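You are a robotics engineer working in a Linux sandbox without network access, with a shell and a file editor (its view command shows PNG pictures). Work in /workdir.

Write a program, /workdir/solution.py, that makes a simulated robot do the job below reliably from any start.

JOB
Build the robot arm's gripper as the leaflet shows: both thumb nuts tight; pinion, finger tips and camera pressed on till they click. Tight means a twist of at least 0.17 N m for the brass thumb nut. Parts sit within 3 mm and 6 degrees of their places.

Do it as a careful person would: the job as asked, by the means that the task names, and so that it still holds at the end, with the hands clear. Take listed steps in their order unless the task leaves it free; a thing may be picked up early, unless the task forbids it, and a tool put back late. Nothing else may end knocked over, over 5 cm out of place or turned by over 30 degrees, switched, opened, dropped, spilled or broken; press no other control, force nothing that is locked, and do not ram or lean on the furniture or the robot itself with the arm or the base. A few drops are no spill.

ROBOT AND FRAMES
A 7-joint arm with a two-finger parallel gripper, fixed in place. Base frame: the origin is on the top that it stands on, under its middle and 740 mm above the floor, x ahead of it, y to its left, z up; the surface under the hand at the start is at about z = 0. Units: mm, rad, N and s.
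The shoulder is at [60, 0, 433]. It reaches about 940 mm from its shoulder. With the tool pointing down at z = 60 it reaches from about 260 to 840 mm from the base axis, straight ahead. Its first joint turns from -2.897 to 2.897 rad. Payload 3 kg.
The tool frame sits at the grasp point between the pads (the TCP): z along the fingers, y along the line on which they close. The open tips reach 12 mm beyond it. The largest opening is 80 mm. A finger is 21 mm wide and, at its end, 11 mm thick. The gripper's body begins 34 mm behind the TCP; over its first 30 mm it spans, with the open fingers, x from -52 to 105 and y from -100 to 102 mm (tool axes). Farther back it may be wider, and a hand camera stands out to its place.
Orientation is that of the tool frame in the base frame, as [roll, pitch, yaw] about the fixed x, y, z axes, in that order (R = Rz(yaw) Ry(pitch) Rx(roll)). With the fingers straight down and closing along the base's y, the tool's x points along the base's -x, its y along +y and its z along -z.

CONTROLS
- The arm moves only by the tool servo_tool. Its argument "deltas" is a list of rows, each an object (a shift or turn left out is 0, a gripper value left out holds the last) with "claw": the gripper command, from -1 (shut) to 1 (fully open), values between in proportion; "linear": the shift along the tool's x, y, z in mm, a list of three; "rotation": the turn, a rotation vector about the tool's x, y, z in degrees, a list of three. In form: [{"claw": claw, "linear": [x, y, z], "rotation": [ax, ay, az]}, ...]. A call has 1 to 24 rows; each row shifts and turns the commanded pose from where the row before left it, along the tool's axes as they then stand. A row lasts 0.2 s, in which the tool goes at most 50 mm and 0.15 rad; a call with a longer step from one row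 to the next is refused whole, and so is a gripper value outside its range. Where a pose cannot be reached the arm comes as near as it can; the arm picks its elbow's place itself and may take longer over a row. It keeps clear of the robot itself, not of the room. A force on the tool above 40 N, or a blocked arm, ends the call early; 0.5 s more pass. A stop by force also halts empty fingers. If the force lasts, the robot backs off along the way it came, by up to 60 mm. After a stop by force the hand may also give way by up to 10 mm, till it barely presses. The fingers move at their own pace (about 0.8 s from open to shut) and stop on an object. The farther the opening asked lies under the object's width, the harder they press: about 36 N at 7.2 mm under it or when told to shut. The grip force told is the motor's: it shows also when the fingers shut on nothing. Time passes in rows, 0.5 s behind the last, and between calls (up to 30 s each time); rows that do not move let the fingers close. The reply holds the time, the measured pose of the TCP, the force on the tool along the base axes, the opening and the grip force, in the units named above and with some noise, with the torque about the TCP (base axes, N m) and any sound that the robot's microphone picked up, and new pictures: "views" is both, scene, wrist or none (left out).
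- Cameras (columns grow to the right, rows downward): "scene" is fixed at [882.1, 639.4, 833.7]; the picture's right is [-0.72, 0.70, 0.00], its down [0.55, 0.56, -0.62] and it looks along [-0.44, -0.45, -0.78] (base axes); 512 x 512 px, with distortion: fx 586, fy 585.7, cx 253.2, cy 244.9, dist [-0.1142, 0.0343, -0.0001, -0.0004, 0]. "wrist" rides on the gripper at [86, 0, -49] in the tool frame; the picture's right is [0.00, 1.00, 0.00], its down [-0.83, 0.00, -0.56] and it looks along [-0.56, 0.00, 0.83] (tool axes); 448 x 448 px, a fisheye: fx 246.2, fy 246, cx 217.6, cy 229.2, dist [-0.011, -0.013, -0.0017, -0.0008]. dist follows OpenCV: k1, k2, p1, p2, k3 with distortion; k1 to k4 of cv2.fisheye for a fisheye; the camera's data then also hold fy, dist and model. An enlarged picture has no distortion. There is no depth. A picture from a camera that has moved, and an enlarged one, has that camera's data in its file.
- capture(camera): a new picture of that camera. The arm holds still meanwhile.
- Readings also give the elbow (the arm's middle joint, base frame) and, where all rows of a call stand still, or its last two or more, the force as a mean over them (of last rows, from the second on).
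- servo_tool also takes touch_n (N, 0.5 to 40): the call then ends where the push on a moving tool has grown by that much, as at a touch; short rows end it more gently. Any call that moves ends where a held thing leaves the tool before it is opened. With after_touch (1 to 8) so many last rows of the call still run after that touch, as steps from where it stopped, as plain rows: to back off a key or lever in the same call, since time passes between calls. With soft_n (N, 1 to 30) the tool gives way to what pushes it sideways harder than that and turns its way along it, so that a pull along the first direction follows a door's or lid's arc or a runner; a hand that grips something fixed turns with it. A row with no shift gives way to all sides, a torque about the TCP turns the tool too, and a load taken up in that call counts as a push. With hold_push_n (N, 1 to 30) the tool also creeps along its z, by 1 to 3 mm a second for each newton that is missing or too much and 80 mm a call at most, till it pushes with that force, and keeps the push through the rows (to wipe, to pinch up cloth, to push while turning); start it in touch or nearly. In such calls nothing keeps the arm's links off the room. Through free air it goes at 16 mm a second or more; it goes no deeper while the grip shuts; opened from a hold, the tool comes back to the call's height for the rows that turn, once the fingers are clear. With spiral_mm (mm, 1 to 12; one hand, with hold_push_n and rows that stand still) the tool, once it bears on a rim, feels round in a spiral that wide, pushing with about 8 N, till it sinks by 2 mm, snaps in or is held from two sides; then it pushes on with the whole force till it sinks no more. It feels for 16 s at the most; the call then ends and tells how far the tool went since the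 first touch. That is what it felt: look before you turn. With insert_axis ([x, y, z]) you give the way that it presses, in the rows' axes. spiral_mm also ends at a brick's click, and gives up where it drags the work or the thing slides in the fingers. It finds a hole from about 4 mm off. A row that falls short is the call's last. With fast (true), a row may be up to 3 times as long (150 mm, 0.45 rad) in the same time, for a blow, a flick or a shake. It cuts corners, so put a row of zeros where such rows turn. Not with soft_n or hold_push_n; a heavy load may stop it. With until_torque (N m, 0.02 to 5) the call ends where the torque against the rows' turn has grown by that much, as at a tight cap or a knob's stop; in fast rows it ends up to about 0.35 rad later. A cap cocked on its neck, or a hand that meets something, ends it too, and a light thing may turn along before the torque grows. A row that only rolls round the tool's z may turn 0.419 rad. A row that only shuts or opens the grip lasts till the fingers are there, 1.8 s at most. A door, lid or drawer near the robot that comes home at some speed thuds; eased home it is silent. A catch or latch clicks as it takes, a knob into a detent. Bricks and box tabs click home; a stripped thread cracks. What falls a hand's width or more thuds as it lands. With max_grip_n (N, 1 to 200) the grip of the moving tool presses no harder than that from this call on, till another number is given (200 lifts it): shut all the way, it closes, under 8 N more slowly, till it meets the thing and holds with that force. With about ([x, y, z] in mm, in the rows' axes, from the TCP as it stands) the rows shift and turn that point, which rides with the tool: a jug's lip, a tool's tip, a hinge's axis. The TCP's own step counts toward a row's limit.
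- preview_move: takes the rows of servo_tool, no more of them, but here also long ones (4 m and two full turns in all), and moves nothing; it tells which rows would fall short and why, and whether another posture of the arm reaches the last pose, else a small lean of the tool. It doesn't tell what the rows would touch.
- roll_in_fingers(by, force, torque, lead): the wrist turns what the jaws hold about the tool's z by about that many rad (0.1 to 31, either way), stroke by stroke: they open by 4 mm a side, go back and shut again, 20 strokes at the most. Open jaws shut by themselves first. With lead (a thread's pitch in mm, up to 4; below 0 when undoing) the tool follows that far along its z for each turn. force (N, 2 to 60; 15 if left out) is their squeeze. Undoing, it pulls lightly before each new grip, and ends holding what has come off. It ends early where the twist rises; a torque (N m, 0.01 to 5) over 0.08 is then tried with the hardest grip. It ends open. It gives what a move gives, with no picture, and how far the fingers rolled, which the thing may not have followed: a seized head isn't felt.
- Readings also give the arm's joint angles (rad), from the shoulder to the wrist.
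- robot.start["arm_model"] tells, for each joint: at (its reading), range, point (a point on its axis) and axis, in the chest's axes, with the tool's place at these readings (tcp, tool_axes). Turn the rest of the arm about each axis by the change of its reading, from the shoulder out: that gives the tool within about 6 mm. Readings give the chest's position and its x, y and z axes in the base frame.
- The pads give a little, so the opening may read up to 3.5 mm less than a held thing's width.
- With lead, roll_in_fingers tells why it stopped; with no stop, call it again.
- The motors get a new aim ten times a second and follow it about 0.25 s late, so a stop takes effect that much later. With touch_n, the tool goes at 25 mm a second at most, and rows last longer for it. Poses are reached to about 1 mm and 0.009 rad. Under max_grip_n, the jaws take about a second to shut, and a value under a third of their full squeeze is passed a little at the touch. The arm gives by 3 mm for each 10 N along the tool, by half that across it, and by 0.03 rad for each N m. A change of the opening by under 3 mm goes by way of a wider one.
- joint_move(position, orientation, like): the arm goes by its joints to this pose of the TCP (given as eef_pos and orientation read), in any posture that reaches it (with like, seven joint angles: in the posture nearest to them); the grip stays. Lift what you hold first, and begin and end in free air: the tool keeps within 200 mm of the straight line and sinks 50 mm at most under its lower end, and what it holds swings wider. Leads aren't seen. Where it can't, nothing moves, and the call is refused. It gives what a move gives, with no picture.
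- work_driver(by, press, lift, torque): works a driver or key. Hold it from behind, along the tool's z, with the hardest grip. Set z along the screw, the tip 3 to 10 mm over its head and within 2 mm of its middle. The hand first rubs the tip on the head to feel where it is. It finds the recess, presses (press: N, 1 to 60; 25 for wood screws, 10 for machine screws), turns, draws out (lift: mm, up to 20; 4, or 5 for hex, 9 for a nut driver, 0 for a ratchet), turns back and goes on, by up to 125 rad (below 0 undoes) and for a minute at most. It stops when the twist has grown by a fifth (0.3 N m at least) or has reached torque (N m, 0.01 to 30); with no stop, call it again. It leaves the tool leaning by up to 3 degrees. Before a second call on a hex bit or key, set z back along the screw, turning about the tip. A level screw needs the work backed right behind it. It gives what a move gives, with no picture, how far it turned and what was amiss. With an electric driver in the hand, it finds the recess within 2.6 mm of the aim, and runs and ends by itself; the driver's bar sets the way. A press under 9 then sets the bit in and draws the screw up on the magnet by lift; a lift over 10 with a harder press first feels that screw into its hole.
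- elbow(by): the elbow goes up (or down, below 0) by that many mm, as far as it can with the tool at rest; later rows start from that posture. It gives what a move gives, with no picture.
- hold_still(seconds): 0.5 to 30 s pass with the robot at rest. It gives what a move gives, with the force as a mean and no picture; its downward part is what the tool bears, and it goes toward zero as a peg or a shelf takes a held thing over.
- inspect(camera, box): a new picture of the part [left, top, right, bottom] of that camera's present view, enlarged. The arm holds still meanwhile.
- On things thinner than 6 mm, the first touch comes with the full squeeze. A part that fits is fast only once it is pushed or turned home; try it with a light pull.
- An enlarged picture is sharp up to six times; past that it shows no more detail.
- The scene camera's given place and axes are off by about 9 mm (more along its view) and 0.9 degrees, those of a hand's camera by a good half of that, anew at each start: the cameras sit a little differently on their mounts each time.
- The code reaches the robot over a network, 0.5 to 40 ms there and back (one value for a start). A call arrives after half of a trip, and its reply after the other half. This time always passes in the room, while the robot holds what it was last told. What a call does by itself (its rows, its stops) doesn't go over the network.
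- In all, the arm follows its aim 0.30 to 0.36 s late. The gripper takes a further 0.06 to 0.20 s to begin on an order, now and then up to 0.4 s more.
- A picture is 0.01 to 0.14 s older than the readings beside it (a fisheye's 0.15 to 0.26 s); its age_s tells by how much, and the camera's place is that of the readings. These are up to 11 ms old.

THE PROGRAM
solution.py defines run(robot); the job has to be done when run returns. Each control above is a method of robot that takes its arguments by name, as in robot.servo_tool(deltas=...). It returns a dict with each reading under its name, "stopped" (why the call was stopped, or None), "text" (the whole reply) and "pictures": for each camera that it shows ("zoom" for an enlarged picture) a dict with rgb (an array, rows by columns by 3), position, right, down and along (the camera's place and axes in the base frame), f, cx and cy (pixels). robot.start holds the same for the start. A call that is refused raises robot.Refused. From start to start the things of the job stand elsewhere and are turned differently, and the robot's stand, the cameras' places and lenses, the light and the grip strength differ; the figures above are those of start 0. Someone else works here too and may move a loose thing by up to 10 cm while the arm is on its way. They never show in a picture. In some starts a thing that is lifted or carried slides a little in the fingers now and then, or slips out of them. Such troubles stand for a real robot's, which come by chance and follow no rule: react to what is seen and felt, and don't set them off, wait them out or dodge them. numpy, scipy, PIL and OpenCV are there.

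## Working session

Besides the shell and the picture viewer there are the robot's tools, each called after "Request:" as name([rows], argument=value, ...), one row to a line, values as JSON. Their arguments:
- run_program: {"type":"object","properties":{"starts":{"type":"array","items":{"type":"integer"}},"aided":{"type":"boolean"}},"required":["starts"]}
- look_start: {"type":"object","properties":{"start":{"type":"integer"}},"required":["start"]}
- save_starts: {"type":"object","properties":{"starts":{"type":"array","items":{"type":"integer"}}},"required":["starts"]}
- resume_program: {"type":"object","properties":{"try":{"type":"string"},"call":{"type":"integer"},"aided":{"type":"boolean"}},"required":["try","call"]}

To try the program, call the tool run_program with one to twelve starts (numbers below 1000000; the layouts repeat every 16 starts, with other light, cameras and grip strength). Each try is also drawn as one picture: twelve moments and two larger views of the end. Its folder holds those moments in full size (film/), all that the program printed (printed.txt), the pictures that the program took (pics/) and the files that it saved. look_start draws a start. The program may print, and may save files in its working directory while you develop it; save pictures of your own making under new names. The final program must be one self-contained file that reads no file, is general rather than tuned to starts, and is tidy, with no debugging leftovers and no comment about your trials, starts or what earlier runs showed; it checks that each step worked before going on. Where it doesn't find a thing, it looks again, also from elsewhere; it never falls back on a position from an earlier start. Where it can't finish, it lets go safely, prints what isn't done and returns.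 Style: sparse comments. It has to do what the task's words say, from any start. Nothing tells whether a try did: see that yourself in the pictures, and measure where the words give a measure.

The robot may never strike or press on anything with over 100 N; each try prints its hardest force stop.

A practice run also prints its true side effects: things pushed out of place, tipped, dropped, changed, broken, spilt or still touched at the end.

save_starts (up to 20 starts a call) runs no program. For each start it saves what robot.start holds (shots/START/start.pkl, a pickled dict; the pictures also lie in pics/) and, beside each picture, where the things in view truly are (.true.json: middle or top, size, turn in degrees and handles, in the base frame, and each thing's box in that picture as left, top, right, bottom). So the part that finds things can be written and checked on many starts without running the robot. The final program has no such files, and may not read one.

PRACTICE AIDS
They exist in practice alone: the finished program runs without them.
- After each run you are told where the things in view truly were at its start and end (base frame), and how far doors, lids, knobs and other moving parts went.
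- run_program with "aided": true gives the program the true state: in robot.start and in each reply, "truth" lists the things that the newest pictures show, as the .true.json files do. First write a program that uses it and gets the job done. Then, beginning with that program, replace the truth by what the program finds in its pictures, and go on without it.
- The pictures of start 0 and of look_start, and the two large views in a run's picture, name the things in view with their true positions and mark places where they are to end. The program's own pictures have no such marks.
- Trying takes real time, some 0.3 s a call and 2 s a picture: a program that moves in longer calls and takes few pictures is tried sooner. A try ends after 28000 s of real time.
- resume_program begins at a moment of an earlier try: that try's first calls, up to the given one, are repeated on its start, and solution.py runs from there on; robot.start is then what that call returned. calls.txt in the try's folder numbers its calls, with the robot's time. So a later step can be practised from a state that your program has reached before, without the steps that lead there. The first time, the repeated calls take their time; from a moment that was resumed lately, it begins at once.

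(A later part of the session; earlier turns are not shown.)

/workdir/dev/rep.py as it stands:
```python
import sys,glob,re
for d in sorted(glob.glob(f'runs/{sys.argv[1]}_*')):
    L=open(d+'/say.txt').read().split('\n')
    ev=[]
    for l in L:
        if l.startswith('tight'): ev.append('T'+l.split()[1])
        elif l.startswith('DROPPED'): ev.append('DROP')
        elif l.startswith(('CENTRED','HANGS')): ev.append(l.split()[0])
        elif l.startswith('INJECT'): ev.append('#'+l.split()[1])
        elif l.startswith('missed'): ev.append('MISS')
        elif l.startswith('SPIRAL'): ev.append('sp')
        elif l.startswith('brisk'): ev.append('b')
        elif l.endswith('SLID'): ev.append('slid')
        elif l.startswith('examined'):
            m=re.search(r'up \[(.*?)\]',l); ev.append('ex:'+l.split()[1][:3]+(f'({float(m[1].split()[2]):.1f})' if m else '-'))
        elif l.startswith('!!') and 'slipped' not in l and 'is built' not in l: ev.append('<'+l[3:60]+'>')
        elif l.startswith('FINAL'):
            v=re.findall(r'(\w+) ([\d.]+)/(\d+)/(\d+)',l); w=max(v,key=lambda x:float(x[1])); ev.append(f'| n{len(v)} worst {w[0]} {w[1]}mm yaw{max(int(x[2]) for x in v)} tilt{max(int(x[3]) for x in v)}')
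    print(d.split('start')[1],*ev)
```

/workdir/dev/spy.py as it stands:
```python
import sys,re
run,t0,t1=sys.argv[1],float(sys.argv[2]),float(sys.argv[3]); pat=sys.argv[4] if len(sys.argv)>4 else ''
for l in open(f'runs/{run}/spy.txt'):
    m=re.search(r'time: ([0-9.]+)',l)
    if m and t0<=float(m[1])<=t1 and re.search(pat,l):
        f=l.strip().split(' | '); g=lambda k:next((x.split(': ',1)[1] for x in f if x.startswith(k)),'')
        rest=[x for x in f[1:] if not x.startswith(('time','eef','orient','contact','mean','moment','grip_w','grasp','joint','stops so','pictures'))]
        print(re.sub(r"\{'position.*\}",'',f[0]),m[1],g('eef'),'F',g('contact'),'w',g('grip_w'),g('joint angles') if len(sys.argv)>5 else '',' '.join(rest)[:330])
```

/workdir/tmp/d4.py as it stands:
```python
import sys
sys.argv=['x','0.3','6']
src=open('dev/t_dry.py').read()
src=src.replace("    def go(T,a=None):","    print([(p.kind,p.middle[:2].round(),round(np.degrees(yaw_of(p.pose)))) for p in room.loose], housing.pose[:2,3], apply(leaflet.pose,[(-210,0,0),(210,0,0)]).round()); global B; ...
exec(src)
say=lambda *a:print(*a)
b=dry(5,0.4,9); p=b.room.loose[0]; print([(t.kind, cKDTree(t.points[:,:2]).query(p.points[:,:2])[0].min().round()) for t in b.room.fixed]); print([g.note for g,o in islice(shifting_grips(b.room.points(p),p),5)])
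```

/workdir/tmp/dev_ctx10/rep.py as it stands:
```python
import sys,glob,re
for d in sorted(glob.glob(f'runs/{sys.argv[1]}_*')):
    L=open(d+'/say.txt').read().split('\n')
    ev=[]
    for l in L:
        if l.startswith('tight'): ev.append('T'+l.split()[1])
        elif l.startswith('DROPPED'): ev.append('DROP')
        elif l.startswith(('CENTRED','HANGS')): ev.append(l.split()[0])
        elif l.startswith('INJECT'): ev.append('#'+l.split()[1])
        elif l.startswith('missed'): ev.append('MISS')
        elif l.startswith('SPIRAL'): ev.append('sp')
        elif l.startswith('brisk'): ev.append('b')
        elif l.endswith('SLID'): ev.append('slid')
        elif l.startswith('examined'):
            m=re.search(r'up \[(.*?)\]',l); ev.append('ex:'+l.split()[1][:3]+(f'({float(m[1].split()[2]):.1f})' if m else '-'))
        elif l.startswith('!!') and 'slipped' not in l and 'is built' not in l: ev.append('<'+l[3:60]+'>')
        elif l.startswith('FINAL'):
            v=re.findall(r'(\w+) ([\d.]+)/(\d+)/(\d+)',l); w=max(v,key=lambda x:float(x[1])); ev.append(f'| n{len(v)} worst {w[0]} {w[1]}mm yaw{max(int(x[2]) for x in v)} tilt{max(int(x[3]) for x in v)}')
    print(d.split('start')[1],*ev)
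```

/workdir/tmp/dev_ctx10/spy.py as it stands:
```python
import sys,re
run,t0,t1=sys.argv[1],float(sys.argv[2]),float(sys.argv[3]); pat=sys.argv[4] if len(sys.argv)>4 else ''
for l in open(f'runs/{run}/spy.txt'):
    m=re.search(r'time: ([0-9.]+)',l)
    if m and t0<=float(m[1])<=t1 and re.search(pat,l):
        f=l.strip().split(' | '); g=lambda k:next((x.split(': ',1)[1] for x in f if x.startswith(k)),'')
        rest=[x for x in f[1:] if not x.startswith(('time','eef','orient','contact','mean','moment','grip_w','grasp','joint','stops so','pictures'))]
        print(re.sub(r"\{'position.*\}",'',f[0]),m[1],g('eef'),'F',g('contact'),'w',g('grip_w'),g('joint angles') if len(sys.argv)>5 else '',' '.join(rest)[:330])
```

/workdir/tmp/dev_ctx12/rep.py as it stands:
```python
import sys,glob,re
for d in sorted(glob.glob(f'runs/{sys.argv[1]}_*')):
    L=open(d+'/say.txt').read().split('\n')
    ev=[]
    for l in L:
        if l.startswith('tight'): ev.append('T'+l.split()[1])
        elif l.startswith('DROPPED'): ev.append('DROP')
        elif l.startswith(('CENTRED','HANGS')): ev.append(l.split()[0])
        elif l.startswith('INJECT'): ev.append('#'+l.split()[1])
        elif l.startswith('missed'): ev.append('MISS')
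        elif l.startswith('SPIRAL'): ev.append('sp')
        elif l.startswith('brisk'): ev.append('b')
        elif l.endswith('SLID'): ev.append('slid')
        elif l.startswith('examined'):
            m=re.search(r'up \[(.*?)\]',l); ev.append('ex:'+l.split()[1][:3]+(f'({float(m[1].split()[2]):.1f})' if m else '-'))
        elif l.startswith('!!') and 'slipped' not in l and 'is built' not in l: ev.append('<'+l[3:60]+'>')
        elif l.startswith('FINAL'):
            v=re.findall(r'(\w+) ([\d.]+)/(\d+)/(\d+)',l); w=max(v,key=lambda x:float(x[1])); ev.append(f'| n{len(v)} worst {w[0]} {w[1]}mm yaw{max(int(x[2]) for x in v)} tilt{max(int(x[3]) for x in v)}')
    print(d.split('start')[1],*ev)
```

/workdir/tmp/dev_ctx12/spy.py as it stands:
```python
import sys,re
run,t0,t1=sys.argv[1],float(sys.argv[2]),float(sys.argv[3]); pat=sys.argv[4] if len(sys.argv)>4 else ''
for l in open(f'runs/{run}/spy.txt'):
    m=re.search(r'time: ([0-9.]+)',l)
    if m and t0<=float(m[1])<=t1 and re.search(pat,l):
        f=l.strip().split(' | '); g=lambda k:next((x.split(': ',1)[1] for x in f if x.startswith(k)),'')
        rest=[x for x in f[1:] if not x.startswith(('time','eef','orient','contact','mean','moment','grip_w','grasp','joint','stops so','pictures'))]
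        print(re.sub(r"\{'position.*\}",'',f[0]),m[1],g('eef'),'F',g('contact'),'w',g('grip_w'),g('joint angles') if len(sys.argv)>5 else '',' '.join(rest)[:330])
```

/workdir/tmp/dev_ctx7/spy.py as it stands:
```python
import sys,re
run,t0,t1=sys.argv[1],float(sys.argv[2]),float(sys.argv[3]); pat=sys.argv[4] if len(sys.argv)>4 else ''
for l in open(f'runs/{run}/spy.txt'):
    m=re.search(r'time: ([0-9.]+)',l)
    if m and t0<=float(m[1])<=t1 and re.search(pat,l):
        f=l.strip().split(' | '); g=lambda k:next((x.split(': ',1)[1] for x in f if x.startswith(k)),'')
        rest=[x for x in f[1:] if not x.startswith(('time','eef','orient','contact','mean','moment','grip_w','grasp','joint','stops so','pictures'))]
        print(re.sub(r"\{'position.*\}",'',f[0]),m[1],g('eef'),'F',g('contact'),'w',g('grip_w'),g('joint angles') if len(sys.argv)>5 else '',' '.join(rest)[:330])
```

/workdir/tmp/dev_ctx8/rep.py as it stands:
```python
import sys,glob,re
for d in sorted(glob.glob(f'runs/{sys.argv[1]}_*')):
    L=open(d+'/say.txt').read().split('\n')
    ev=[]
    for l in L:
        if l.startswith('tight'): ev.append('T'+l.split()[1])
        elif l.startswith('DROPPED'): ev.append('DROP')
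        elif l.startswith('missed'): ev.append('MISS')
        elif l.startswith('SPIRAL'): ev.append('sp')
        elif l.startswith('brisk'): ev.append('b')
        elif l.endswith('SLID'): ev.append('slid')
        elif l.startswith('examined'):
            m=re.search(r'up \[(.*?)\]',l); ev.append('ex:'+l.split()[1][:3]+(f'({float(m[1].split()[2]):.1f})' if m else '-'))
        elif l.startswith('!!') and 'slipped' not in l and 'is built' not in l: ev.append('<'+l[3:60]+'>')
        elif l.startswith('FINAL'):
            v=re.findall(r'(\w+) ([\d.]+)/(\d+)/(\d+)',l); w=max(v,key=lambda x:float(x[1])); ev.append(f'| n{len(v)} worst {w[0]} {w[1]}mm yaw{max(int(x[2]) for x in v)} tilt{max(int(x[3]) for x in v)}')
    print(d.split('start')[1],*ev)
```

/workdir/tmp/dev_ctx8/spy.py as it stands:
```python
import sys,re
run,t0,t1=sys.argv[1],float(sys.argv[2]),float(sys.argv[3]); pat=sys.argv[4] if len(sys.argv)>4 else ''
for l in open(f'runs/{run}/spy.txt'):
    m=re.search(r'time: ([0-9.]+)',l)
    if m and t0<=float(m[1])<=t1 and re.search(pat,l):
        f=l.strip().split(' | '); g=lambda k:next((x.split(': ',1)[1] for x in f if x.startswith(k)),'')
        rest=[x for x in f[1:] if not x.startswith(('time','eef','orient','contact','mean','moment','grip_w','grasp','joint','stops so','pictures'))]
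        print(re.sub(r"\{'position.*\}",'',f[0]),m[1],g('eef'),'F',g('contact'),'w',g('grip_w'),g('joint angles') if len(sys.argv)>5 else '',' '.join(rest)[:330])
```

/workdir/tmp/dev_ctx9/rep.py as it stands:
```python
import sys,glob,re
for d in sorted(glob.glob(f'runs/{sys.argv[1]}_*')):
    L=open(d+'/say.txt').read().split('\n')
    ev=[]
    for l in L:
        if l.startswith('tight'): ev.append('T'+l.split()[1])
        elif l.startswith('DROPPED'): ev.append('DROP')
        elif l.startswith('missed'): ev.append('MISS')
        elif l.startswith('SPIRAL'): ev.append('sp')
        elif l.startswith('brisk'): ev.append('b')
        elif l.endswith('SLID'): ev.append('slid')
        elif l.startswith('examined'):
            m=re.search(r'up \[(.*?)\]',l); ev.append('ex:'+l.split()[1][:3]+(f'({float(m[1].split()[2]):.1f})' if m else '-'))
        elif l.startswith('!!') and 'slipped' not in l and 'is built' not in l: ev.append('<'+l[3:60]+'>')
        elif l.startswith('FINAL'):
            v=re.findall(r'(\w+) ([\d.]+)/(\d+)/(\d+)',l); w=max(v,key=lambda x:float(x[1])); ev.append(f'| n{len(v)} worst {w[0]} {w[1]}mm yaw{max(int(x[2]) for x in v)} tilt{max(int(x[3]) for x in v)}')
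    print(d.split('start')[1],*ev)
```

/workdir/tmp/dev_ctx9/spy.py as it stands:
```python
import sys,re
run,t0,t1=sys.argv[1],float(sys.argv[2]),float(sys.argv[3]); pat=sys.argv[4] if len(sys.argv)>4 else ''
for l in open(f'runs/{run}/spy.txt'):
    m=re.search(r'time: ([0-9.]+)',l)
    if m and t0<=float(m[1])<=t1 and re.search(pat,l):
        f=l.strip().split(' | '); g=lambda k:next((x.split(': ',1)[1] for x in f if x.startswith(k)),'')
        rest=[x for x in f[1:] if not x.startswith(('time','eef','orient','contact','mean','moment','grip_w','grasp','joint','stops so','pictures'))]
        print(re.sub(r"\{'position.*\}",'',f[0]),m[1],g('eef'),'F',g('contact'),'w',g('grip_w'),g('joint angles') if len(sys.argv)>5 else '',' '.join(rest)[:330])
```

```bash
cd /workdir; sed -i "s/dry(4,0.3,6)/b=dry(5,0.4,9); p=b.room.loose[0]; print([(t.kind, cKDTree(t.points[:,:2]).query(p.points[:,:2])[0].min().round()) for t in b.room.fixed]); print([g.note for g,o in islice(shifting_grips(b.room.points(p),p),5)])/" tmp/d4.py; OMP_NUM_THREADS=1 python3 tmp/d4.py 2>&1 | cut -c1-700 | tail -4
```

```text
 [739. -28.   0.]]
5 9 FAIL stuck [('camera', array([ 278., -130.]), 140)] 13 g15 <== servo 0.0> ser <== pinion 0.0> pin <== jaw 1 0.0> jaw <== jaw 2 0.0> jaw <== bridge plate 0.0> <shift bridge ((0, 32, 0.8), 0.76, 0, 0)> bri* bri <== thumb nut 1 0.0> nut <== thumb nut 2 0.0> nut <== finger tip 1 0.0> tip <== finger tip 2 0.0> tip <== camera 0.0> <Camera: the hand cannot get at the camera.> <Camera: the hand cannot get at the camera.> <Camera: the hand cannot get at the ca
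[('stand', np.float64(119.0)), ('housing', np.float64(219.0)), ('peg', np.float64(374.0)), ('leaflet', np.float64(39.0)), ('wall', np.float64(182.0))]
[]
```

Request:
run_program(starts=[372,373,374,375,376,377,378,379,380,381,382,383], aided=true)

```text
start 372: the program ran to its end; ended at 879 s after 527 calls; force stops 0; side effects: none; picture: runs/063_start372/film.png
truly, at the start (base frame, mm): black gripper servo middle [561.0, 79.0, 23.0], turned 151.0 degrees; blue toothed jaw middle [683.0, 189.0, 29.0], turned -125.0 degrees; blue toothed jaw middle [818.0, 237.0, 29.0], turned 128.0 degrees; grey bridge plate middle [374.0, 180.0, 8.0], turned -155.0 degrees; orange pinion middle [651.0, 279.0, 6.0], turned 168.0 degrees; red finger tip middle [535.0, 258.0, 12.0], turned -105.0 degrees; red finger tip middle [382.0, 54.0, 12.0], turned 173.0 degrees; brass thumb nut middle [450.0, 330.0, 7.0], turned 128.0 degrees; brass thumb nut middle [217.0, 261.0, 7.0], turned -107.0 degrees; green camera middle [342.0, 287.0, 14.0], turned 76.0 degrees; leaflet middle [585.0, -87.0, 133.0], turned -178.0 degrees
truly, at the end (base frame, mm): black gripper servo middle [490.0, 190.0, 30.0], turned 180.0 degrees; blue toothed jaw middle [503.0, 201.0, 63.0], turned 0.0 degrees; blue toothed jaw middle [498.0, 179.0, 63.0], turned -180.0 degrees; grey bridge plate middle [499.0, 190.0, 67.0], turned 180.0 degrees; red finger tip middle [538.0, 190.0, 90.0], turned -180.0 degrees; red finger tip middle [463.0, 190.0, 90.0], turned 0.0 degrees; brass thumb nut middle [500.0, 236.0, 71.0], turned -33.0 degrees; brass thumb nut middle [500.0, 144.0, 71.0], turned -75.0 degrees; green camera middle [550.0, 238.0, 48.0], turned 90.0 degrees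; leaflet middle [585.0, -87.0, 133.0], turned -178.0 degrees
Servo: the servo slipped out of the fingers.
The gripper is built.

start 373: the program ran to its end; ended at 1704 s after 1025 calls; force stops 0; side effects: none; picture: runs/063_start373/film.png
truly, at the start (base frame, mm): black gripper servo middle [480.0, 297.0, 23.0], turned -89.0 degrees; blue toothed jaw middle [381.0, 258.0, 29.0], turned 139.0 degrees; blue toothed jaw middle [564.0, 278.0, 29.0], turned 14.0 degrees; grey bridge plate middle [144.0, 135.0, 8.0], turned -63.0 degrees; orange pinion middle [628.0, 133.0, 6.0], turned 75.0 degrees; red finger tip middle [237.0, 263.0, 12.0], turned 5.0 degrees; red finger tip middle [454.0, 212.0, 12.0], turned -34.0 degrees; brass thumb nut middle [329.0, 181.0, 7.0], turned 13.0 degrees; brass thumb nut middle [283.0, 241.0, 7.0], turned 122.0 degrees; green camera middle [288.0, -53.0, 14.0], turned 113.0 degrees
truly, at the end (base frame, mm): black gripper servo middle [440.0, 140.0, 30.0], turned -180.0 degrees; blue toothed jaw middle [453.0, 152.0, 63.0], turned 0.0 degrees; blue toothed jaw middle [448.0, 128.0, 63.0], turned 180.0 degrees; grey bridge plate middle [450.0, 141.0, 67.0], turned 0.0 degrees; red finger tip middle [413.0, 140.0, 90.0], turned 0.0 degrees; red finger tip middle [488.0, 140.0, 90.0], turned 180.0 degrees; brass thumb nut middle [450.0, 94.0, 71.0], turned -159.0 degrees; brass thumb nut middle [450.0, 186.0, 71.0], turned -83.0 degrees; green camera middle [500.0, 188.0, 48.0], turned -90.0 degrees; leaflet middle [544.0, -160.0, 133.0], turned -173.0 degrees
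Jaw 2: the jaw slipped out of the fingers.
Thumb nut 1: the nut slipped out of the fingers.
Thumb nut 1: the nut slipped out of the fingers.
Thumb nut 1: the nut slipped out of the fingers.
Thumb nut 1: the nut slipped out of the fingers.
Finger tip 1: the tip is not where it was seen.
The gripper is built.

start 374: the program ran to its end; ended at 883 s after 547 calls; force stops 0; side effects: none; picture: runs/063_start374/film.png
truly, at the start (base frame, mm): black gripper servo middle [253.0, -130.0, 23.0], turned -5.0 degrees; blue toothed jaw middle [442.0, -215.0, 29.0], turned 173.0 degrees; blue toothed jaw middle [548.0, -218.0, 29.0], turned 0.0 degrees; grey bridge plate middle [618.0, -75.0, 8.0], turned 34.0 degrees; orange pinion middle [312.0, -194.0, 6.0], turned -170.0 degrees; red finger tip middle [599.0, -165.0, 12.0], turned 135.0 degrees; red finger tip middle [811.0, -153.0, 12.0], turned -56.0 degrees; brass thumb nut middle [682.0, -185.0, 7.0], turned -40.0 degrees; brass thumb nut middle [494.0, -271.0, 7.0], turned -92.0 degrees; green camera middle [648.0, -277.0, 14.0], turned -105.0 degrees
truly, at the end (base frame, mm): black gripper servo middle [510.0, -140.0, 30.0], turned 1.0 degrees; blue toothed jaw middle [499.0, -152.0, 63.0], turned -180.0 degrees; blue toothed jaw middle [502.0, -129.0, 63.0], turned 0.0 degrees; grey bridge plate middle [499.0, -140.0, 67.0], turned 0.0 degrees; red finger tip middle [463.0, -140.0, 90.0], turned -180.0 degrees; red finger tip middle [538.0, -140.0, 90.0], turned 0.0 degrees; brass thumb nut middle [500.0, -94.0, 71.0], turned -65.0 degrees; brass thumb nut middle [500.0, -186.0, 71.0], turned -47.0 degrees; green camera middle [450.0, -188.0, 48.0], turned 179.0 degrees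; leaflet middle [476.0, 128.0, 133.0], turned -1.0 degrees
Bridge plate: the bridge slipped out of the fingers.
The gripper is built.

start 375: the program ran to its end; ended at 906 s after 518 calls; force stops 0; side effects: none; picture: runs/063_start375/film.png
truly, at the start (base frame, mm): black gripper servo middle [422.0, 164.0, 23.0], turned 65.0 degrees; blue toothed jaw middle [470.0, 246.0, 29.0], turned -49.0 degrees; blue toothed jaw middle [658.0, 449.0, 29.0], turned 25.0 degrees; grey bridge plate middle [108.0, 169.0, 8.0], turned -6.0 degrees; orange pinion middle [505.0, 504.0, 6.0], turned 14.0 degrees; red finger tip middle [225.0, 111.0, 12.0], turned -78.0 degrees; red finger tip middle [343.0, 32.0, 12.0], turned -142.0 degrees; brass thumb nut middle [227.0, 270.0, 7.0], turned -46.0 degrees; brass thumb nut middle [310.0, 397.0, 7.0], turned -27.0 degrees; green camera middle [240.0, 223.0, 14.0], turned 87.0 degrees
truly, at the end (base frame, mm): black gripper servo middle [389.0, 304.0, 30.0], turned -134.0 degrees; blue toothed jaw middle [389.0, 321.0, 63.0], turned 45.0 degrees; blue toothed jaw middle [403.0, 302.0, 63.0], turned -135.0 degrees; grey bridge plate middle [396.0, 312.0, 67.0], turned 45.0 degrees; red finger tip middle [370.0, 285.0, 90.0], turned -135.0 degrees; red finger tip middle [423.0, 338.0, 90.0], turned -135.0 degrees; brass thumb nut middle [363.0, 344.0, 71.0], turned 73.0 degrees; brass thumb nut middle [428.0, 279.0, 71.0], turned -172.0 degrees; green camera middle [397.0, 381.0, 48.0], turned 45.0 degrees; leaflet middle [594.0, 69.0, 133.0], turned -135.0 degrees
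The gripper is built.

start 376: the program ran to its end; ended at 998 s after 617 calls; force stops 0; side effects: none; picture: runs/063_start376/film.png
truly, at the start (base frame, mm): black gripper servo middle [553.0, 80.0, 23.0], turned -129.0 degrees; blue toothed jaw middle [339.0, 249.0, 29.0], turned 72.0 degrees; blue toothed jaw middle [860.0, 235.0, 29.0], turned 104.0 degrees; grey bridge plate middle [275.0, 79.0, 8.0], turned 118.0 degrees; orange pinion middle [700.0, 240.0, 6.0], turned -180.0 degrees; red finger tip middle [375.0, 159.0, 12.0], turned 48.0 degrees; red finger tip middle [243.0, 324.0, 12.0], turned 162.0 degrees; brass thumb nut middle [465.0, 313.0, 7.0], turned 29.0 degrees; brass thumb nut middle [401.0, 216.0, 7.0], turned 6.0 degrees; green camera middle [455.0, 79.0, 14.0], turned -21.0 degrees; leaflet middle [542.0, -124.0, 133.0], turned -171.0 degrees
truly, at the end (base frame, mm): black gripper servo middle [490.0, 190.0, 30.0], turned -179.0 degrees; blue toothed jaw middle [502.0, 201.0, 63.0], turned -1.0 degrees; blue toothed jaw middle [499.0, 178.0, 63.0], turned 180.0 degrees; grey bridge plate middle [500.0, 191.0, 67.0], turned 180.0 degrees; red finger tip middle [538.0, 189.0, 90.0], turned -180.0 degrees; red finger tip middle [463.0, 190.0, 90.0], turned 180.0 degrees; brass thumb nut middle [500.0, 236.0, 71.0], turned -111.0 degrees; brass thumb nut middle [500.0, 144.0, 71.0], turned -27.0 degrees; green camera middle [550.0, 238.0, 48.0], turned 0.0 degrees; leaflet middle [542.0, -124.0, 133.0], turned -171.0 degrees
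Finger tip 1: the tip is not where it was seen.
Camera: it does not sit right in the fingers.
The gripper is built.

start 377: the program ran to its end; ended at 809 s after 484 calls; force stops 0; side effects: none; picture: runs/063_start377/film.png
truly, at the start (base frame, mm): black gripper servo middle [728.0, 74.0, 23.0], turned 68.0 degrees; blue toothed jaw middle [534.0, 269.0, 29.0], turned -67.0 degrees; blue toothed jaw middle [830.0, 208.0, 29.0], turned -86.0 degrees; grey bridge plate middle [375.0, 219.0, 8.0], turned -73.0 degrees; orange pinion middle [606.0, 79.0, 6.0], turned 164.0 degrees; red finger tip middle [597.0, 252.0, 12.0], turned 180.0 degrees; red finger tip middle [645.0, 143.0, 12.0], turned -64.0 degrees; brass thumb nut middle [417.0, 26.0, 7.0], turned 20.0 degrees; brass thumb nut middle [287.0, 310.0, 7.0], turned 165.0 degrees; green camera middle [440.0, 287.0, 14.0], turned -112.0 degrees; leaflet middle [543.0, -172.0, 133.0], turned -167.0 degrees
truly, at the end (base frame, mm): black gripper servo middle [490.0, 140.0, 30.0], turned 179.0 degrees; blue toothed jaw middle [498.0, 129.0, 63.0], turned 180.0 degrees; blue toothed jaw middle [502.0, 152.0, 63.0], turned 0.0 degrees; grey bridge plate middle [500.0, 140.0, 67.0], turned 180.0 degrees; orange pinion middle [500.0, 140.0, 52.0], turned 157.0 degrees; red finger tip middle [462.0, 141.0, 90.0], turned 180.0 degrees; red finger tip middle [538.0, 140.0, 90.0], turned 180.0 degrees; brass thumb nut middle [500.0, 186.0, 71.0], turned 145.0 degrees; brass thumb nut middle [500.0, 94.0, 71.0], turned 135.0 degrees; green camera middle [550.0, 188.0, 48.0], turned -90.0 degrees; leaflet middle [543.0, -172.0, 133.0], turned -167.0 degrees
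Pinion: the pinion is not where it was seen.
The gripper is built.

start 378: the program ran to its end; ended at 1051 s after 607 calls; force stops 0; side effects: none; picture: runs/063_start378/film.png
truly, at the start (base frame, mm): black gripper servo middle [656.0, 285.0, 23.0], turned -122.0 degrees; blue toothed jaw middle [405.0, 114.0, 29.0], turned 103.0 degrees; blue toothed jaw middle [733.0, 24.0, 29.0], turned -4.0 degrees; grey bridge plate middle [183.0, 137.0, 8.0], turned -37.0 degrees; orange pinion middle [679.0, 143.0, 6.0], turned 177.0 degrees; red finger tip middle [176.0, 234.0, 12.0], turned 119.0 degrees; red finger tip middle [441.0, 226.0, 12.0], turned -59.0 degrees; brass thumb nut middle [381.0, 284.0, 7.0], turned 41.0 degrees; brass thumb nut middle [352.0, 226.0, 7.0], turned -136.0 degrees; green camera middle [447.0, -17.0, 14.0], turned -62.0 degrees
truly, at the end (base frame, mm): black gripper servo middle [490.0, 140.0, 30.0], turned -180.0 degrees; blue toothed jaw middle [503.0, 151.0, 63.0], turned 0.0 degrees; blue toothed jaw middle [497.0, 129.0, 63.0], turned 180.0 degrees; grey bridge plate middle [500.0, 140.0, 67.0], turned 0.0 degrees; red finger tip middle [461.0, 140.0, 90.0], turned 180.0 degrees; red finger tip middle [538.0, 140.0, 90.0], turned 0.0 degrees; brass thumb nut middle [500.0, 94.0, 71.0], turned 6.0 degrees; brass thumb nut middle [500.0, 186.0, 71.0], turned 19.0 degrees; green camera middle [550.0, 188.0, 48.0], turned 90.0 degrees; leaflet middle [424.0, -156.0, 133.0], turned 177.0 degrees
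Jaw 2: the jaw slipped out of the fingers.
The gripper is built.

start 379: the program ran to its end; ended at 1045 s after 595 calls; force stops 0; side effects: none; picture: runs/063_start379/film.png
truly, at the start (base frame, mm): black gripper servo middle [645.0, 110.0, 23.0], turned 141.0 degrees; blue toothed jaw middle [739.0, 322.0, 29.0], turned -18.0 degrees; blue toothed jaw middle [767.0, 104.0, 29.0], turned -28.0 degrees; grey bridge plate middle [185.0, 82.0, 8.0], turned -156.0 degrees; orange pinion middle [596.0, 340.0, 6.0], turned -16.0 degrees; red finger tip middle [340.0, 260.0, 12.0], turned 160.0 degrees; red finger tip middle [652.0, 191.0, 12.0], turned -48.0 degrees; brass thumb nut middle [242.0, 269.0, 7.0], turned 152.0 degrees; brass thumb nut middle [498.0, 303.0, 7.0], turned 77.0 degrees; green camera middle [387.0, 220.0, 14.0], turned 8.0 degrees; leaflet middle [527.0, -66.0, 133.0], turned -180.0 degrees
truly, at the end (base frame, mm): black gripper servo middle [490.0, 190.0, 30.0], turned 179.0 degrees; blue toothed jaw middle [497.0, 179.0, 63.0], turned -180.0 degrees; blue toothed jaw middle [502.0, 201.0, 63.0], turned 0.0 degrees; grey bridge plate middle [500.0, 189.0, 67.0], turned 180.0 degrees; red finger tip middle [538.0, 190.0, 90.0], turned -180.0 degrees; red finger tip middle [462.0, 190.0, 90.0], turned 0.0 degrees; brass thumb nut middle [500.0, 144.0, 71.0], turned 153.0 degrees; brass thumb nut middle [500.0, 236.0, 71.0], turned 120.0 degrees; green camera middle [550.0, 238.0, 48.0], turned 90.0 degrees; leaflet middle [527.0, -66.0, 133.0], turned -180.0 degrees
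Jaw 1: the jaw slipped out of the fingers.
The gripper is built.

start 380: the program ran to its end; ended at 822 s after 487 calls; force stops 0; side effects: none; picture: runs/063_start380/film.png
truly, at the start (base frame, mm): black gripper servo middle [640.0, 121.0, 23.0], turned -155.0 degrees; blue toothed jaw middle [747.0, 57.0, 29.0], turned 104.0 degrees; blue toothed jaw middle [758.0, 261.0, 29.0], turned -56.0 degrees; grey bridge plate middle [153.0, 122.0, 8.0], turned -85.0 degrees; orange pinion middle [579.0, 278.0, 6.0], turned 165.0 degrees; red finger tip middle [370.0, 154.0, 12.0], turned 142.0 degrees; red finger tip middle [432.0, 42.0, 12.0], turned -172.0 degrees; brass thumb nut middle [332.0, 201.0, 7.0], turned -17.0 degrees; brass thumb nut middle [347.0, 45.0, 7.0], turned -63.0 degrees; green camera middle [380.0, 237.0, 14.0], turned -140.0 degrees
truly, at the end (base frame, mm): black gripper servo middle [490.0, 140.0, 30.0], turned 180.0 degrees; blue toothed jaw middle [498.0, 128.0, 63.0], turned -180.0 degrees; blue toothed jaw middle [503.0, 152.0, 63.0], turned 0.0 degrees; grey bridge plate middle [500.0, 140.0, 67.0], turned -180.0 degrees; orange pinion middle [500.0, 140.0, 52.0], turned 180.0 degrees; red finger tip middle [462.0, 140.0, 90.0], turned 180.0 degrees; red finger tip middle [538.0, 140.0, 90.0], turned -180.0 degrees; brass thumb nut middle [500.0, 186.0, 71.0], turned 144.0 degrees; brass thumb nut middle [500.0, 94.0, 71.0], turned 43.0 degrees; green camera middle [550.0, 188.0, 48.0], turned -180.0 degrees; leaflet middle [515.0, -139.0, 133.0], turned -179.0 degrees
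The gripper is built.

start 381: the program ran to its end; ended at 997 s after 603 calls; force stops 0; side effects: none; picture: runs/063_start381/film.png
truly, at the start (base frame, mm): black gripper servo middle [477.0, -414.0, 23.0], turned 38.0 degrees; blue toothed jaw middle [220.0, -247.0, 29.0], turned -174.0 degrees; blue toothed jaw middle [252.0, -40.0, 29.0], turned 70.0 degrees; grey bridge plate middle [668.0, -409.0, 8.0], turned 19.0 degrees; orange pinion middle [286.0, -112.0, 6.0], turned -63.0 degrees; red finger tip middle [352.0, -377.0, 12.0], turned -16.0 degrees; red finger tip middle [477.0, -485.0, 12.0], turned -82.0 degrees; brass thumb nut middle [416.0, -161.0, 7.0], turned 143.0 degrees; brass thumb nut middle [666.0, -516.0, 7.0], turned 144.0 degrees; green camera middle [530.0, -281.0, 14.0], turned -156.0 degrees
truly, at the end (base frame, mm): black gripper servo middle [403.0, -318.0, 30.0], turned -45.0 degrees; blue toothed jaw middle [386.0, -317.0, 63.0], turned 135.0 degrees; blue toothed jaw middle [406.0, -305.0, 63.0], turned -45.0 degrees; grey bridge plate middle [396.0, -312.0, 67.0], turned -45.0 degrees; red finger tip middle [423.0, -338.0, 90.0], turned -45.0 degrees; red finger tip middle [369.0, -284.0, 90.0], turned -45.0 degrees; brass thumb nut middle [363.0, -344.0, 71.0], turned -169.0 degrees; brass thumb nut middle [428.0, -279.0, 71.0], turned -84.0 degrees; green camera middle [327.0, -310.0, 48.0], turned 45.0 degrees; leaflet middle [557.0, -65.0, 133.0], turned -50.0 degrees
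Bridge plate: it does not sit right in the fingers.
The gripper is built.

start 382: the program ran to its end; ended at 838 s after 510 calls; force stops 0; side effects: none; picture: runs/063_start382/film.png
truly, at the start (base frame, mm): black gripper servo middle [636.0, 317.0, 23.0], turned -13.0 degrees; blue toothed jaw middle [735.0, 84.0, 29.0], turned -24.0 degrees; blue toothed jaw middle [467.0, 290.0, 29.0], turned -26.0 degrees; grey bridge plate middle [158.0, 179.0, 8.0], turned -145.0 degrees; orange pinion middle [753.0, 214.0, 6.0], turned 113.0 degrees; red finger tip middle [251.0, 347.0, 12.0], turned 43.0 degrees; red finger tip middle [228.0, 270.0, 12.0], turned 170.0 degrees; brass thumb nut middle [379.0, 90.0, 7.0], turned 125.0 degrees; brass thumb nut middle [316.0, 280.0, 7.0], turned 146.0 degrees; green camera middle [313.0, 164.0, 14.0], turned 159.0 degrees
truly, at the end (base frame, mm): black gripper servo middle [490.0, 190.0, 30.0], turned 179.0 degrees; blue toothed jaw middle [497.0, 178.0, 63.0], turned -180.0 degrees; blue toothed jaw middle [504.0, 202.0, 63.0], turned 0.0 degrees; grey bridge plate middle [500.0, 190.0, 67.0], turned 180.0 degrees; red finger tip middle [462.0, 190.0, 90.0], turned 0.0 degrees; red finger tip middle [539.0, 190.0, 90.0], turned 180.0 degrees; brass thumb nut middle [500.0, 236.0, 71.0], turned -107.0 degrees; brass thumb nut middle [500.0, 144.0, 71.0], turned 83.0 degrees; green camera middle [550.0, 238.0, 48.0], turned -180.0 degrees; leaflet middle [563.0, -111.0, 133.0], turned 174.0 degrees
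Finger tip 2: the tip is not where it was seen.
The gripper is built.

start 383: the program ran to its end; ended at 996 s after 633 calls; force stops 0; side effects: none; picture: runs/063_start383/film.png
truly, at the start (base frame, mm): black gripper servo middle [100.0, 371.0, 23.0], turned 63.0 degrees; blue toothed jaw middle [402.0, 749.0, 29.0], turned 179.0 degrees; blue toothed jaw middle [536.0, 661.0, 29.0], turned -165.0 degrees; grey bridge plate middle [221.0, 303.0, 8.0], turned -83.0 degrees; orange pinion middle [307.0, 581.0, 6.0], turned 71.0 degrees; red finger tip middle [337.0, 399.0, 12.0], turned 131.0 degrees; red finger tip middle [261.0, 131.0, 12.0], turned -31.0 degrees; brass thumb nut middle [-48.0, 295.0, 7.0], turned 63.0 degrees; brass thumb nut middle [29.0, 337.0, 7.0], turned -124.0 degrees; green camera middle [123.0, 267.0, 14.0], turned -8.0 degrees; leaflet middle [529.0, 298.0, 133.0], turned -144.0 degrees
truly, at the end (base frame, mm): black gripper servo middle [247.0, 446.0, 30.0], turned -136.0 degrees; blue toothed jaw middle [248.0, 463.0, 63.0], turned 45.0 degrees; blue toothed jaw middle [260.0, 442.0, 63.0], turned -135.0 degrees; grey bridge plate middle [254.0, 453.0, 67.0], turned -135.0 degrees; red finger tip middle [282.0, 480.0, 90.0], turned -135.0 degrees; red finger tip middle [227.0, 425.0, 90.0], turned 45.0 degrees; brass thumb nut middle [287.0, 420.0, 71.0], turned 122.0 degrees; brass thumb nut middle [222.0, 485.0, 71.0], turned 26.0 degrees; green camera middle [256.0, 522.0, 48.0], turned -45.0 degrees; leaflet middle [529.0, 298.0, 133.0], turned -144.0 degrees
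Thumb nut 2: the fingers did not close on the nut.
The gripper is built.
```

```bash
cd /workdir; python3 dev/rep.py 063; sed 's/np.float64//g' runs/063_start373/say.txt | sed -n '/== thumb nut 1/,/== thumb nut 2/p' | cut -c1-170 | grep -v "^stroke" | head -50; sed 's/np.float64//g' runs/063_start383/say.txt | sed -n '/== thumb nut 2/,/^in/p' | cut -c1-170 | head -20
```

```text
372 DROP ex:ser(1.0) slid T0.267 T0.277 | n10 worst bri 1.1mm yaw0 tilt0
373 DROP ex:jaw(-0.0) CENTRED ex:jaw(0.0) ex:jaw(1.0) DROP ex:nut(-1.0) DROP ex:nut(-1.0) DROP ex:nut(-1.0) ex:nut(-0.0) ex:nut(1.0) DROP ex:nut(-1.0) ex:nut(-1.0) ex:nut(0.1) ex:nut(0.0) ex:nut(1.0) T0.200 ex:nut(1.0) sp T0.223 ex:tip(-0.0) ex:tip(0.1) <Finger tip 1: the tip is not where it was seen.> ex:tip(0.0) CENTRED ex:tip(1.0) b ex:tip(1.0) slid sp | n10 worst nut 1.4mm yaw0 tilt0
374 DROP ex:bri(1.0) T0.247 slid T0.257 | n10 worst jaw 1.5mm yaw1 tilt0
375 T0.253 T0.267 b | n10 worst nut 1.2mm yaw1 tilt0
376 ex:bri(1.0) T0.247 T0.253 <Finger tip 1: the tip is not where it was seen.> CENTRED <Camera: it does not sit right in the fingers.> b | n10 worst jaw 1.5mm yaw1 tilt0
377 <Pinion: the pinion is not where it was seen.> slid sp T0.247 T0.250 b | n10 worst nut 1.2mm yaw1 tilt0
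378 slid DROP ex:jaw(0.0) CENTRED ex:jaw(1.0) T0.277 T0.250 slid sp | n10 worst tip 1.1mm yaw0 tilt0
379 DROP ex:jaw- ex:jaw(1.0) ex:jaw(0.0) ex:jaw(0.0) ex:jaw(1.0) T0.237 T0.273 b | n10 worst nut 1.2mm yaw1 tilt0
380 slid T0.250 T0.270 | n10 worst jaw 0.7mm yaw0 tilt0
381 <Bridge plate: it does not sit right in the fingers.> T0.267 T0.267 b | n10 worst nut 0.9mm yaw0 tilt0
382 slid slid T0.243 slid T0.257 <Finger tip 2: the tip is not where it was seen.> CENTRED | n10 worst jaw 1.6mm yaw1 tilt0
383 T0.257 MISS <Thumb nut 2: the fingers did not close on the nut.> ex:nut(1.0) ex:nut(1.0) T0.243 | n10 worst jaw 1.2mm yaw1 tilt0
== thumb nut 1 481.7
located nut [283.  241.2] 4 0.93 0.98
close [-0.3 -0.4] -0.04 0.93
down 493.4 [-166.9  101.3   15.5] F [0.2 0.6 0.2] w 37.8
held [ 0.1  0.  -0.6] [ 0.3 -0.1  0. ] 0.73 w 24.1 24.1 ('true', array([-0.3, -0.1, -0. ]), 0)
DROPPED 499.7 [-167.9   99.9  119.8] F [ 0.   0.1 -0. ] w 0.2
!! Thumb nut 1: the nut slipped out of the fingers.
examined nut [299.7 170.    7. ] up [-0.  0. -1.] low 0.0 0.88 3 [('nut', [300.0, 170.0, 7.0], -105.0, 180)]
shift nut ((2.51), 'lean', (0.1), 'left', (2.19))
close [0.6 0.3] 0.002 0.63
down 529.2 [-150.1   30.4   14.9] F [0.7 0.5 0.1] w 38.0
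DROPPED 539.3 [-102.   140.6  115.2] F [ 0.  -0.1 -0.2] w 0.0
!! Thumb nut 1: the nut slipped out of the fingers.
examined nut [260.9 220.9   7. ] up [ 0.  0. -1.] low 0.0 0.75 3 [('nut', [261.0, 221.0, 7.0], 163.0, 180)]
shift nut ((2.34), 'lean', (0.7), 'left', (1.94))
close [-0.6  0.1] 0.021 0.75
down 576.8 [-189.3   81.5   18.9] F [-0.1 -0.2  0.1] w 32.1
DROPPED 587.2 [-178.9   77.9  261.7] F [-0.1  0.  -0.1] w 0.0
!! Thumb nut 1: the nut slipped out of the fingers.
examined nut [270.4 220.4   7. ] up [ 0.  0. -1.] low 0.0 0.89 3 [('nut', [270.0, 220.0, 7.0], 161.0, 180)]
shift nut ((2.29), 'lean', (0.8), 'left', (1.79))
close [-0.1 -0.2] 0.034 0.81
down 618.3 [-176.7   82.9   19.1] F [0.6 0.1 0.3] w 32.2
set down 632.2 [257.4  76.   21. ] F [-0.2  0.4  0.6] w 23.7 stopped in row 13: the force on the tool changed b
examined nut [701.9 222.5  12.1] up [-0.64  0.77 -0.  ] low 0.0 0.84 3 [('nut', [702.0, 223.0, 13.0], -141.0, 90)]
shift nut ((0.5), 'lean', (0.5), 'left', (0.17))
close [ 0.  -0.3] -0.033 0.73
down 663.2 [246.4  89.9  18.4] F [ 0.8  0.6 -0.1] w 38.2
set down 675.3 [ 151.4 -113.3   19.6] F [0.8 0.1 0.9] w 23.4 stopped in row 13: the force on the tool changed b
examined nut [600.3  25.8   7. ] up [0. 0. 1.] low 0.0 0.91 3 [('nut', [600.0, 26.0, 7.0], -52.0, 0)]
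close [ 0.4 -0.7] -0.006 0.88
down 709.9 [ 151.3 -115.3   15.6] F [0.6 0.4 1.2] w 38.4
held [-0.2  0.  -0.5] [ 0.3 -0.   0. ] 0.86 w 24.1 24.3 ('true', array([-0.6, -0. , -0. ]), 0)
DROPPED 716.2 [ 150.2 -116.9  121.3] F [0.2 0.4 0.3] w 0.0
!! Thumb nut 1: the nut slipped out of the fingers.
examined nut [559.4  -7.4   7. ] up [ 0. -0. -1.] low 0.0 0.91 3 [('nut', [559.0, -7.0, 7.0], -55.0, 180)]
shift nut ((2.37), 'lean', (0.5), 'left', (1.94))
close [0.1 0.2] -0.02 0.74
down 742.7 [ 109.4 -147.1   18.8] F [-0.1  0.  -0.3] w 38.0
set down 754.3 [ 109.6 -147.5   18.6] F [0.  0.4 0.7] w 23.4 stopped in row 13: the force on the tool changed b
examined nut [559.7  -7.9   7. ] up [-0. -0. -1.] low 0.0 0.88 3 [('nut', [560.0, -8.0, 7.0], -54.0, 180)]
shift nut ((2.42), 'lean', (0.7), 'left', (1.94))
close [-0.1 -0.3] -0.052 0.75
down 790.0 [ 109.3 -149.9   18.1] F [-0.1 -1.  -0.4] w 32.4
set down 802.9 [-166.2  -69.3   17.4] F [ 0.1 -0.3  0.4] w 24.2 stopped in row 12: the force on the tool changed b
examined nut [277.1  70.2  12. ] up [-0.89  0.44  0.12] low 0.0 0.81 2 [('nut', [278.0, 70.0, 13.0], 66.0, 90)]
shift nut ((0.81), 'lean', (0.12), 'left', (1.57))
close [0.1 0.7] 0.088 0.64
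down 841.3 [-172.6  -68.2   18.8] F [0.9 0.  1. ] w 28.0
set down 856.1 [350.8   9.2  21.2] F [ 0.8 -0.6  0.9] w 13.7 stopped in row 11: the force on the tool changed b
== thumb nut 2 504.8
located nut [-48.6 295.5] 8 0.93 0.96
shift nut ((0, 0, 4), -0.2, 0, 0)
close [ 0.5 -0.6] -0.016 0.97
down 517.2 [-322.7  103.3   26.1] F [ 0.9 -0.9 -0.3] w 38.4 stopped in row 4: the arm was blocked (arm near th
missed 517.2 [-322.7  103.3   26.1] F [ 0.9 -0.9 -0.3] w 38.4 stopped in row 4: the arm was blocked (arm near th
!! Thumb nut 2: the fingers did not close on the nut.
examined nut [-48.4 295.2   7. ] up [0. 0. 1.] low 0.0 0.94 2 [('nut', [-48.0, 295.0, 7.0], 63.0, 0)]
shift nut ((0, 0, 4), -0.35, 0, 0)
close [ 0.1 -0.3] 0.022 0.88
down 558.6 [-323.3  103.6   19.9] F [ 1.  -0.4 -1.2] w 38.4
set down 567.7 [-268.   126.5   19.7] F [ 0.3 -1.2  1.1] w 23.4 stopped in row 13: the force on the tool changed b
examined nut [-24.8 349.2   7. ] up [0. 0. 1.] low 0.0 0.86 2 [('nut', [-25.0, 350.0, 7.0], 63.0, 0)]
close [-0.3  0.1] -0.003 0.9
down 603.6 [-271.4  124.7   15.5] F [ 0.5 -0.2  1.2] w 38.2
held [-0.2  0.  -0.2] [-0.1  0.2 -0. ] 0.94 w 23.2 24.3 ('true', array([-0.4,  0.1, -0. ]), 1)
slide [ 0. -0.  0.] [ 0. -0.  0.] 0.0 0.95 0.82 ('true', array([ 0. , -0.2, -0.6]), 1) 
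in 621.5 [  0.  -46.1  85. ] F [ 0.2 -0.1  0.1] w 23.2 stopped in row 5: the force on the tool changed by
```

```bash
cd /workdir; python3 dev/spy.py 063_start383 508 520 . j | cut -c1-600; grep -l "arm was blocked" runs/0[456]*/spy.txt | while read f; do echo $f $(grep -c "arm was blocked" $f) $(grep -o "eef_pos: [^|]*|.*arm was blocked[^|]*" $f | head -1 | sed 's/| orientation.*stopped//' | cut -c1-200); done
```

```text
308 hold_still {'seconds': 0.5} rows=0 508.1 [-40.5, 355.3, 190.3] F [0.9, 0.4, -0.2] w 30.4 [1.67, 0.049, 0.168, 2.819, -0.037, 0.276, -2.993] 
310 servo_tool {'max_grip_n': 200} rows=1 509.4 [-40.5, 355.3, 190.2] F [-1.6, 0.4, -0.5] w 38.4 [1.67, 0.049, 0.168, 2.819, -0.037, 0.276, -2.993] 
311 joint_move  rows=0 510.8 [-40.8, 315.5, 118.3] F [-0.1, -0.1, -0.4] w 38.4 [1.625, 0.29, 0.229, 2.78, 0.239, 0.244, -2.709] 
312 servo_tool {} rows=3 512.0 [-45.5, 302.0, 46.7] F [0.5, -0.2, -0.5] w 38.4 [1.641, 0.572, 0.211, 2.717, 0.197, 0.026, -2.693] 
313 hold_still {'seconds': 0.5} rows=0 513.1 [-45.4, 301.9, 46.7] F [-1.0, 0.6, -0.2] w 38.4 [1.641, 0.572, 0.211, 2.717, 0.197, 0.024, -2.693] 
315 servo_tool {'touch_n': 6} rows=4 514.7 [-46.3, 299.1, 32.5] F [0.3, 0.3, -0.2] w 38.4 [1.641, 0.63, 0.211, 2.7, 0.195, -0.016, -2.681] 
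316 servo_tool {} rows=3 515.9 [-46.4, 298.9, 32.5] F [1.0, 0.0, 0.3] w 38.4 [1.641, 0.63, 0.211, 2.7, 0.195, -0.016, -2.679] 
317 servo_tool {'touch_n': 5} rows=4 517.2 [-46.7, 297.3, 25.5] F [0.9, -0.9, -0.3] w 38.4 [1.642, 0.658, 0.208, 2.691, 0.188, -0.035, -2.676] stopped in row 4: the arm was blocked (arm near the robot's body); the commanded pose is now the measured one
318 servo_tool {'max_grip_n': 200} rows=1 518.1 [-46.6, 297.5, 25.6] F [0.5, 0.3, -0.1] w 38.4 [1.642, 0.658, 0.208, 2.691, 0.188, -0.033, -2.676] 
319 servo_tool {} rows=2 519.2 [-45.0, 301.3, 47.7] F [-0.2, 0.6, 0.0] w 38.4 [1.63, 0.571, 0.216, 2.723, 0.182, 0.023, -2.665] 
runs/042_start63/spy.txt 1 eef_pos: [-47.2, 296.4, 23.4] in row 4: the arm was blocked (arm near the robot's body); the commanded pose is now the measured one
runs/061_start136/spy.txt 1 eef_pos: [694.1, 116.6, 31.8] in row 13: the arm was blocked (forearm on something outside); the commanded pose is now the measured one
runs/063_start383/spy.txt 1 eef_pos: [-46.7, 297.3, 25.5] in row 4: the arm was blocked (arm near the robot's body); the commanded pose is now the measured one
```

```bash
cd /workdir; grep -n "forearm on" runs/0*/spy.txt | cut -c1-520; grep -B6 -A3 "arm was blocked" runs/061_start136/say.txt | sed 's/np.float64//g' | cut -c1-170; grep -h "^leaflet" runs/061_start136/say.txt
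```

```text
runs/061_start136/spy.txt:785:785 servo_tool {'touch_n': 3} rows=14 | time: 1353.4 | eef_pos: [694.1, 116.6, 31.8] | orientation: [-3.131, -0.899, -1.213] | contact_force: [0.1, -0.1, 0.8] | moment: [0.01, -0.01, -0.03] | grip_width: 19.3 | grasp_force: 35.1 | joint angles: [0.796, 1.18, -0.513, 1.585, -0.649, 0.721, -0.838] | joints allow a turn about the tool's z of: [3.665, -2.967] | the forearm leant on something, up to 46 N | hardest press of base, trunk or arm so far: 46 N | stops so far: 1 | stopped in row 1
!! Finger tip 2: the tip slipped out of the fingers.
examined tip [702.6 102.1   7.5] up [ 0.95 -0.31 -0.  ] low 0.0 0.8 3 [('tip', [703.0, 102.0, 8.0], -18.0, 90)]
CENTRED 1323.0 [-38.1  -0.3  77.8] F [-3.9  0.4 -0.8] w 8.9
shift tip ((0.46), 'lean', (0.5), 'left', (0.17))
close [-2.3  0.4] 0.033 0.99
down 1339.5 [205.8 -88.6  17.7] F [ 0.   0.2 -0.5] w 28.1
set down 1353.4 [194.  -73.5  32. ] F [ 0.1 -0.1  0.8] w 19.3 stopped in row 13: the arm was blocked (forearm on
examined tip [690.5 126.6   7.5] up [-0.36  0.93 -0.  ] low 0.0 0.91 3 [('tip', [690.0, 127.0, 8.0], -70.0, 90)]
shift tip ((0.46), 'lean', (0.5), 'left', (0.17))
close [ 0.3 -0.2] -0.007 1.0
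leaflet [ 541. -125.   -0.] 9.1
```

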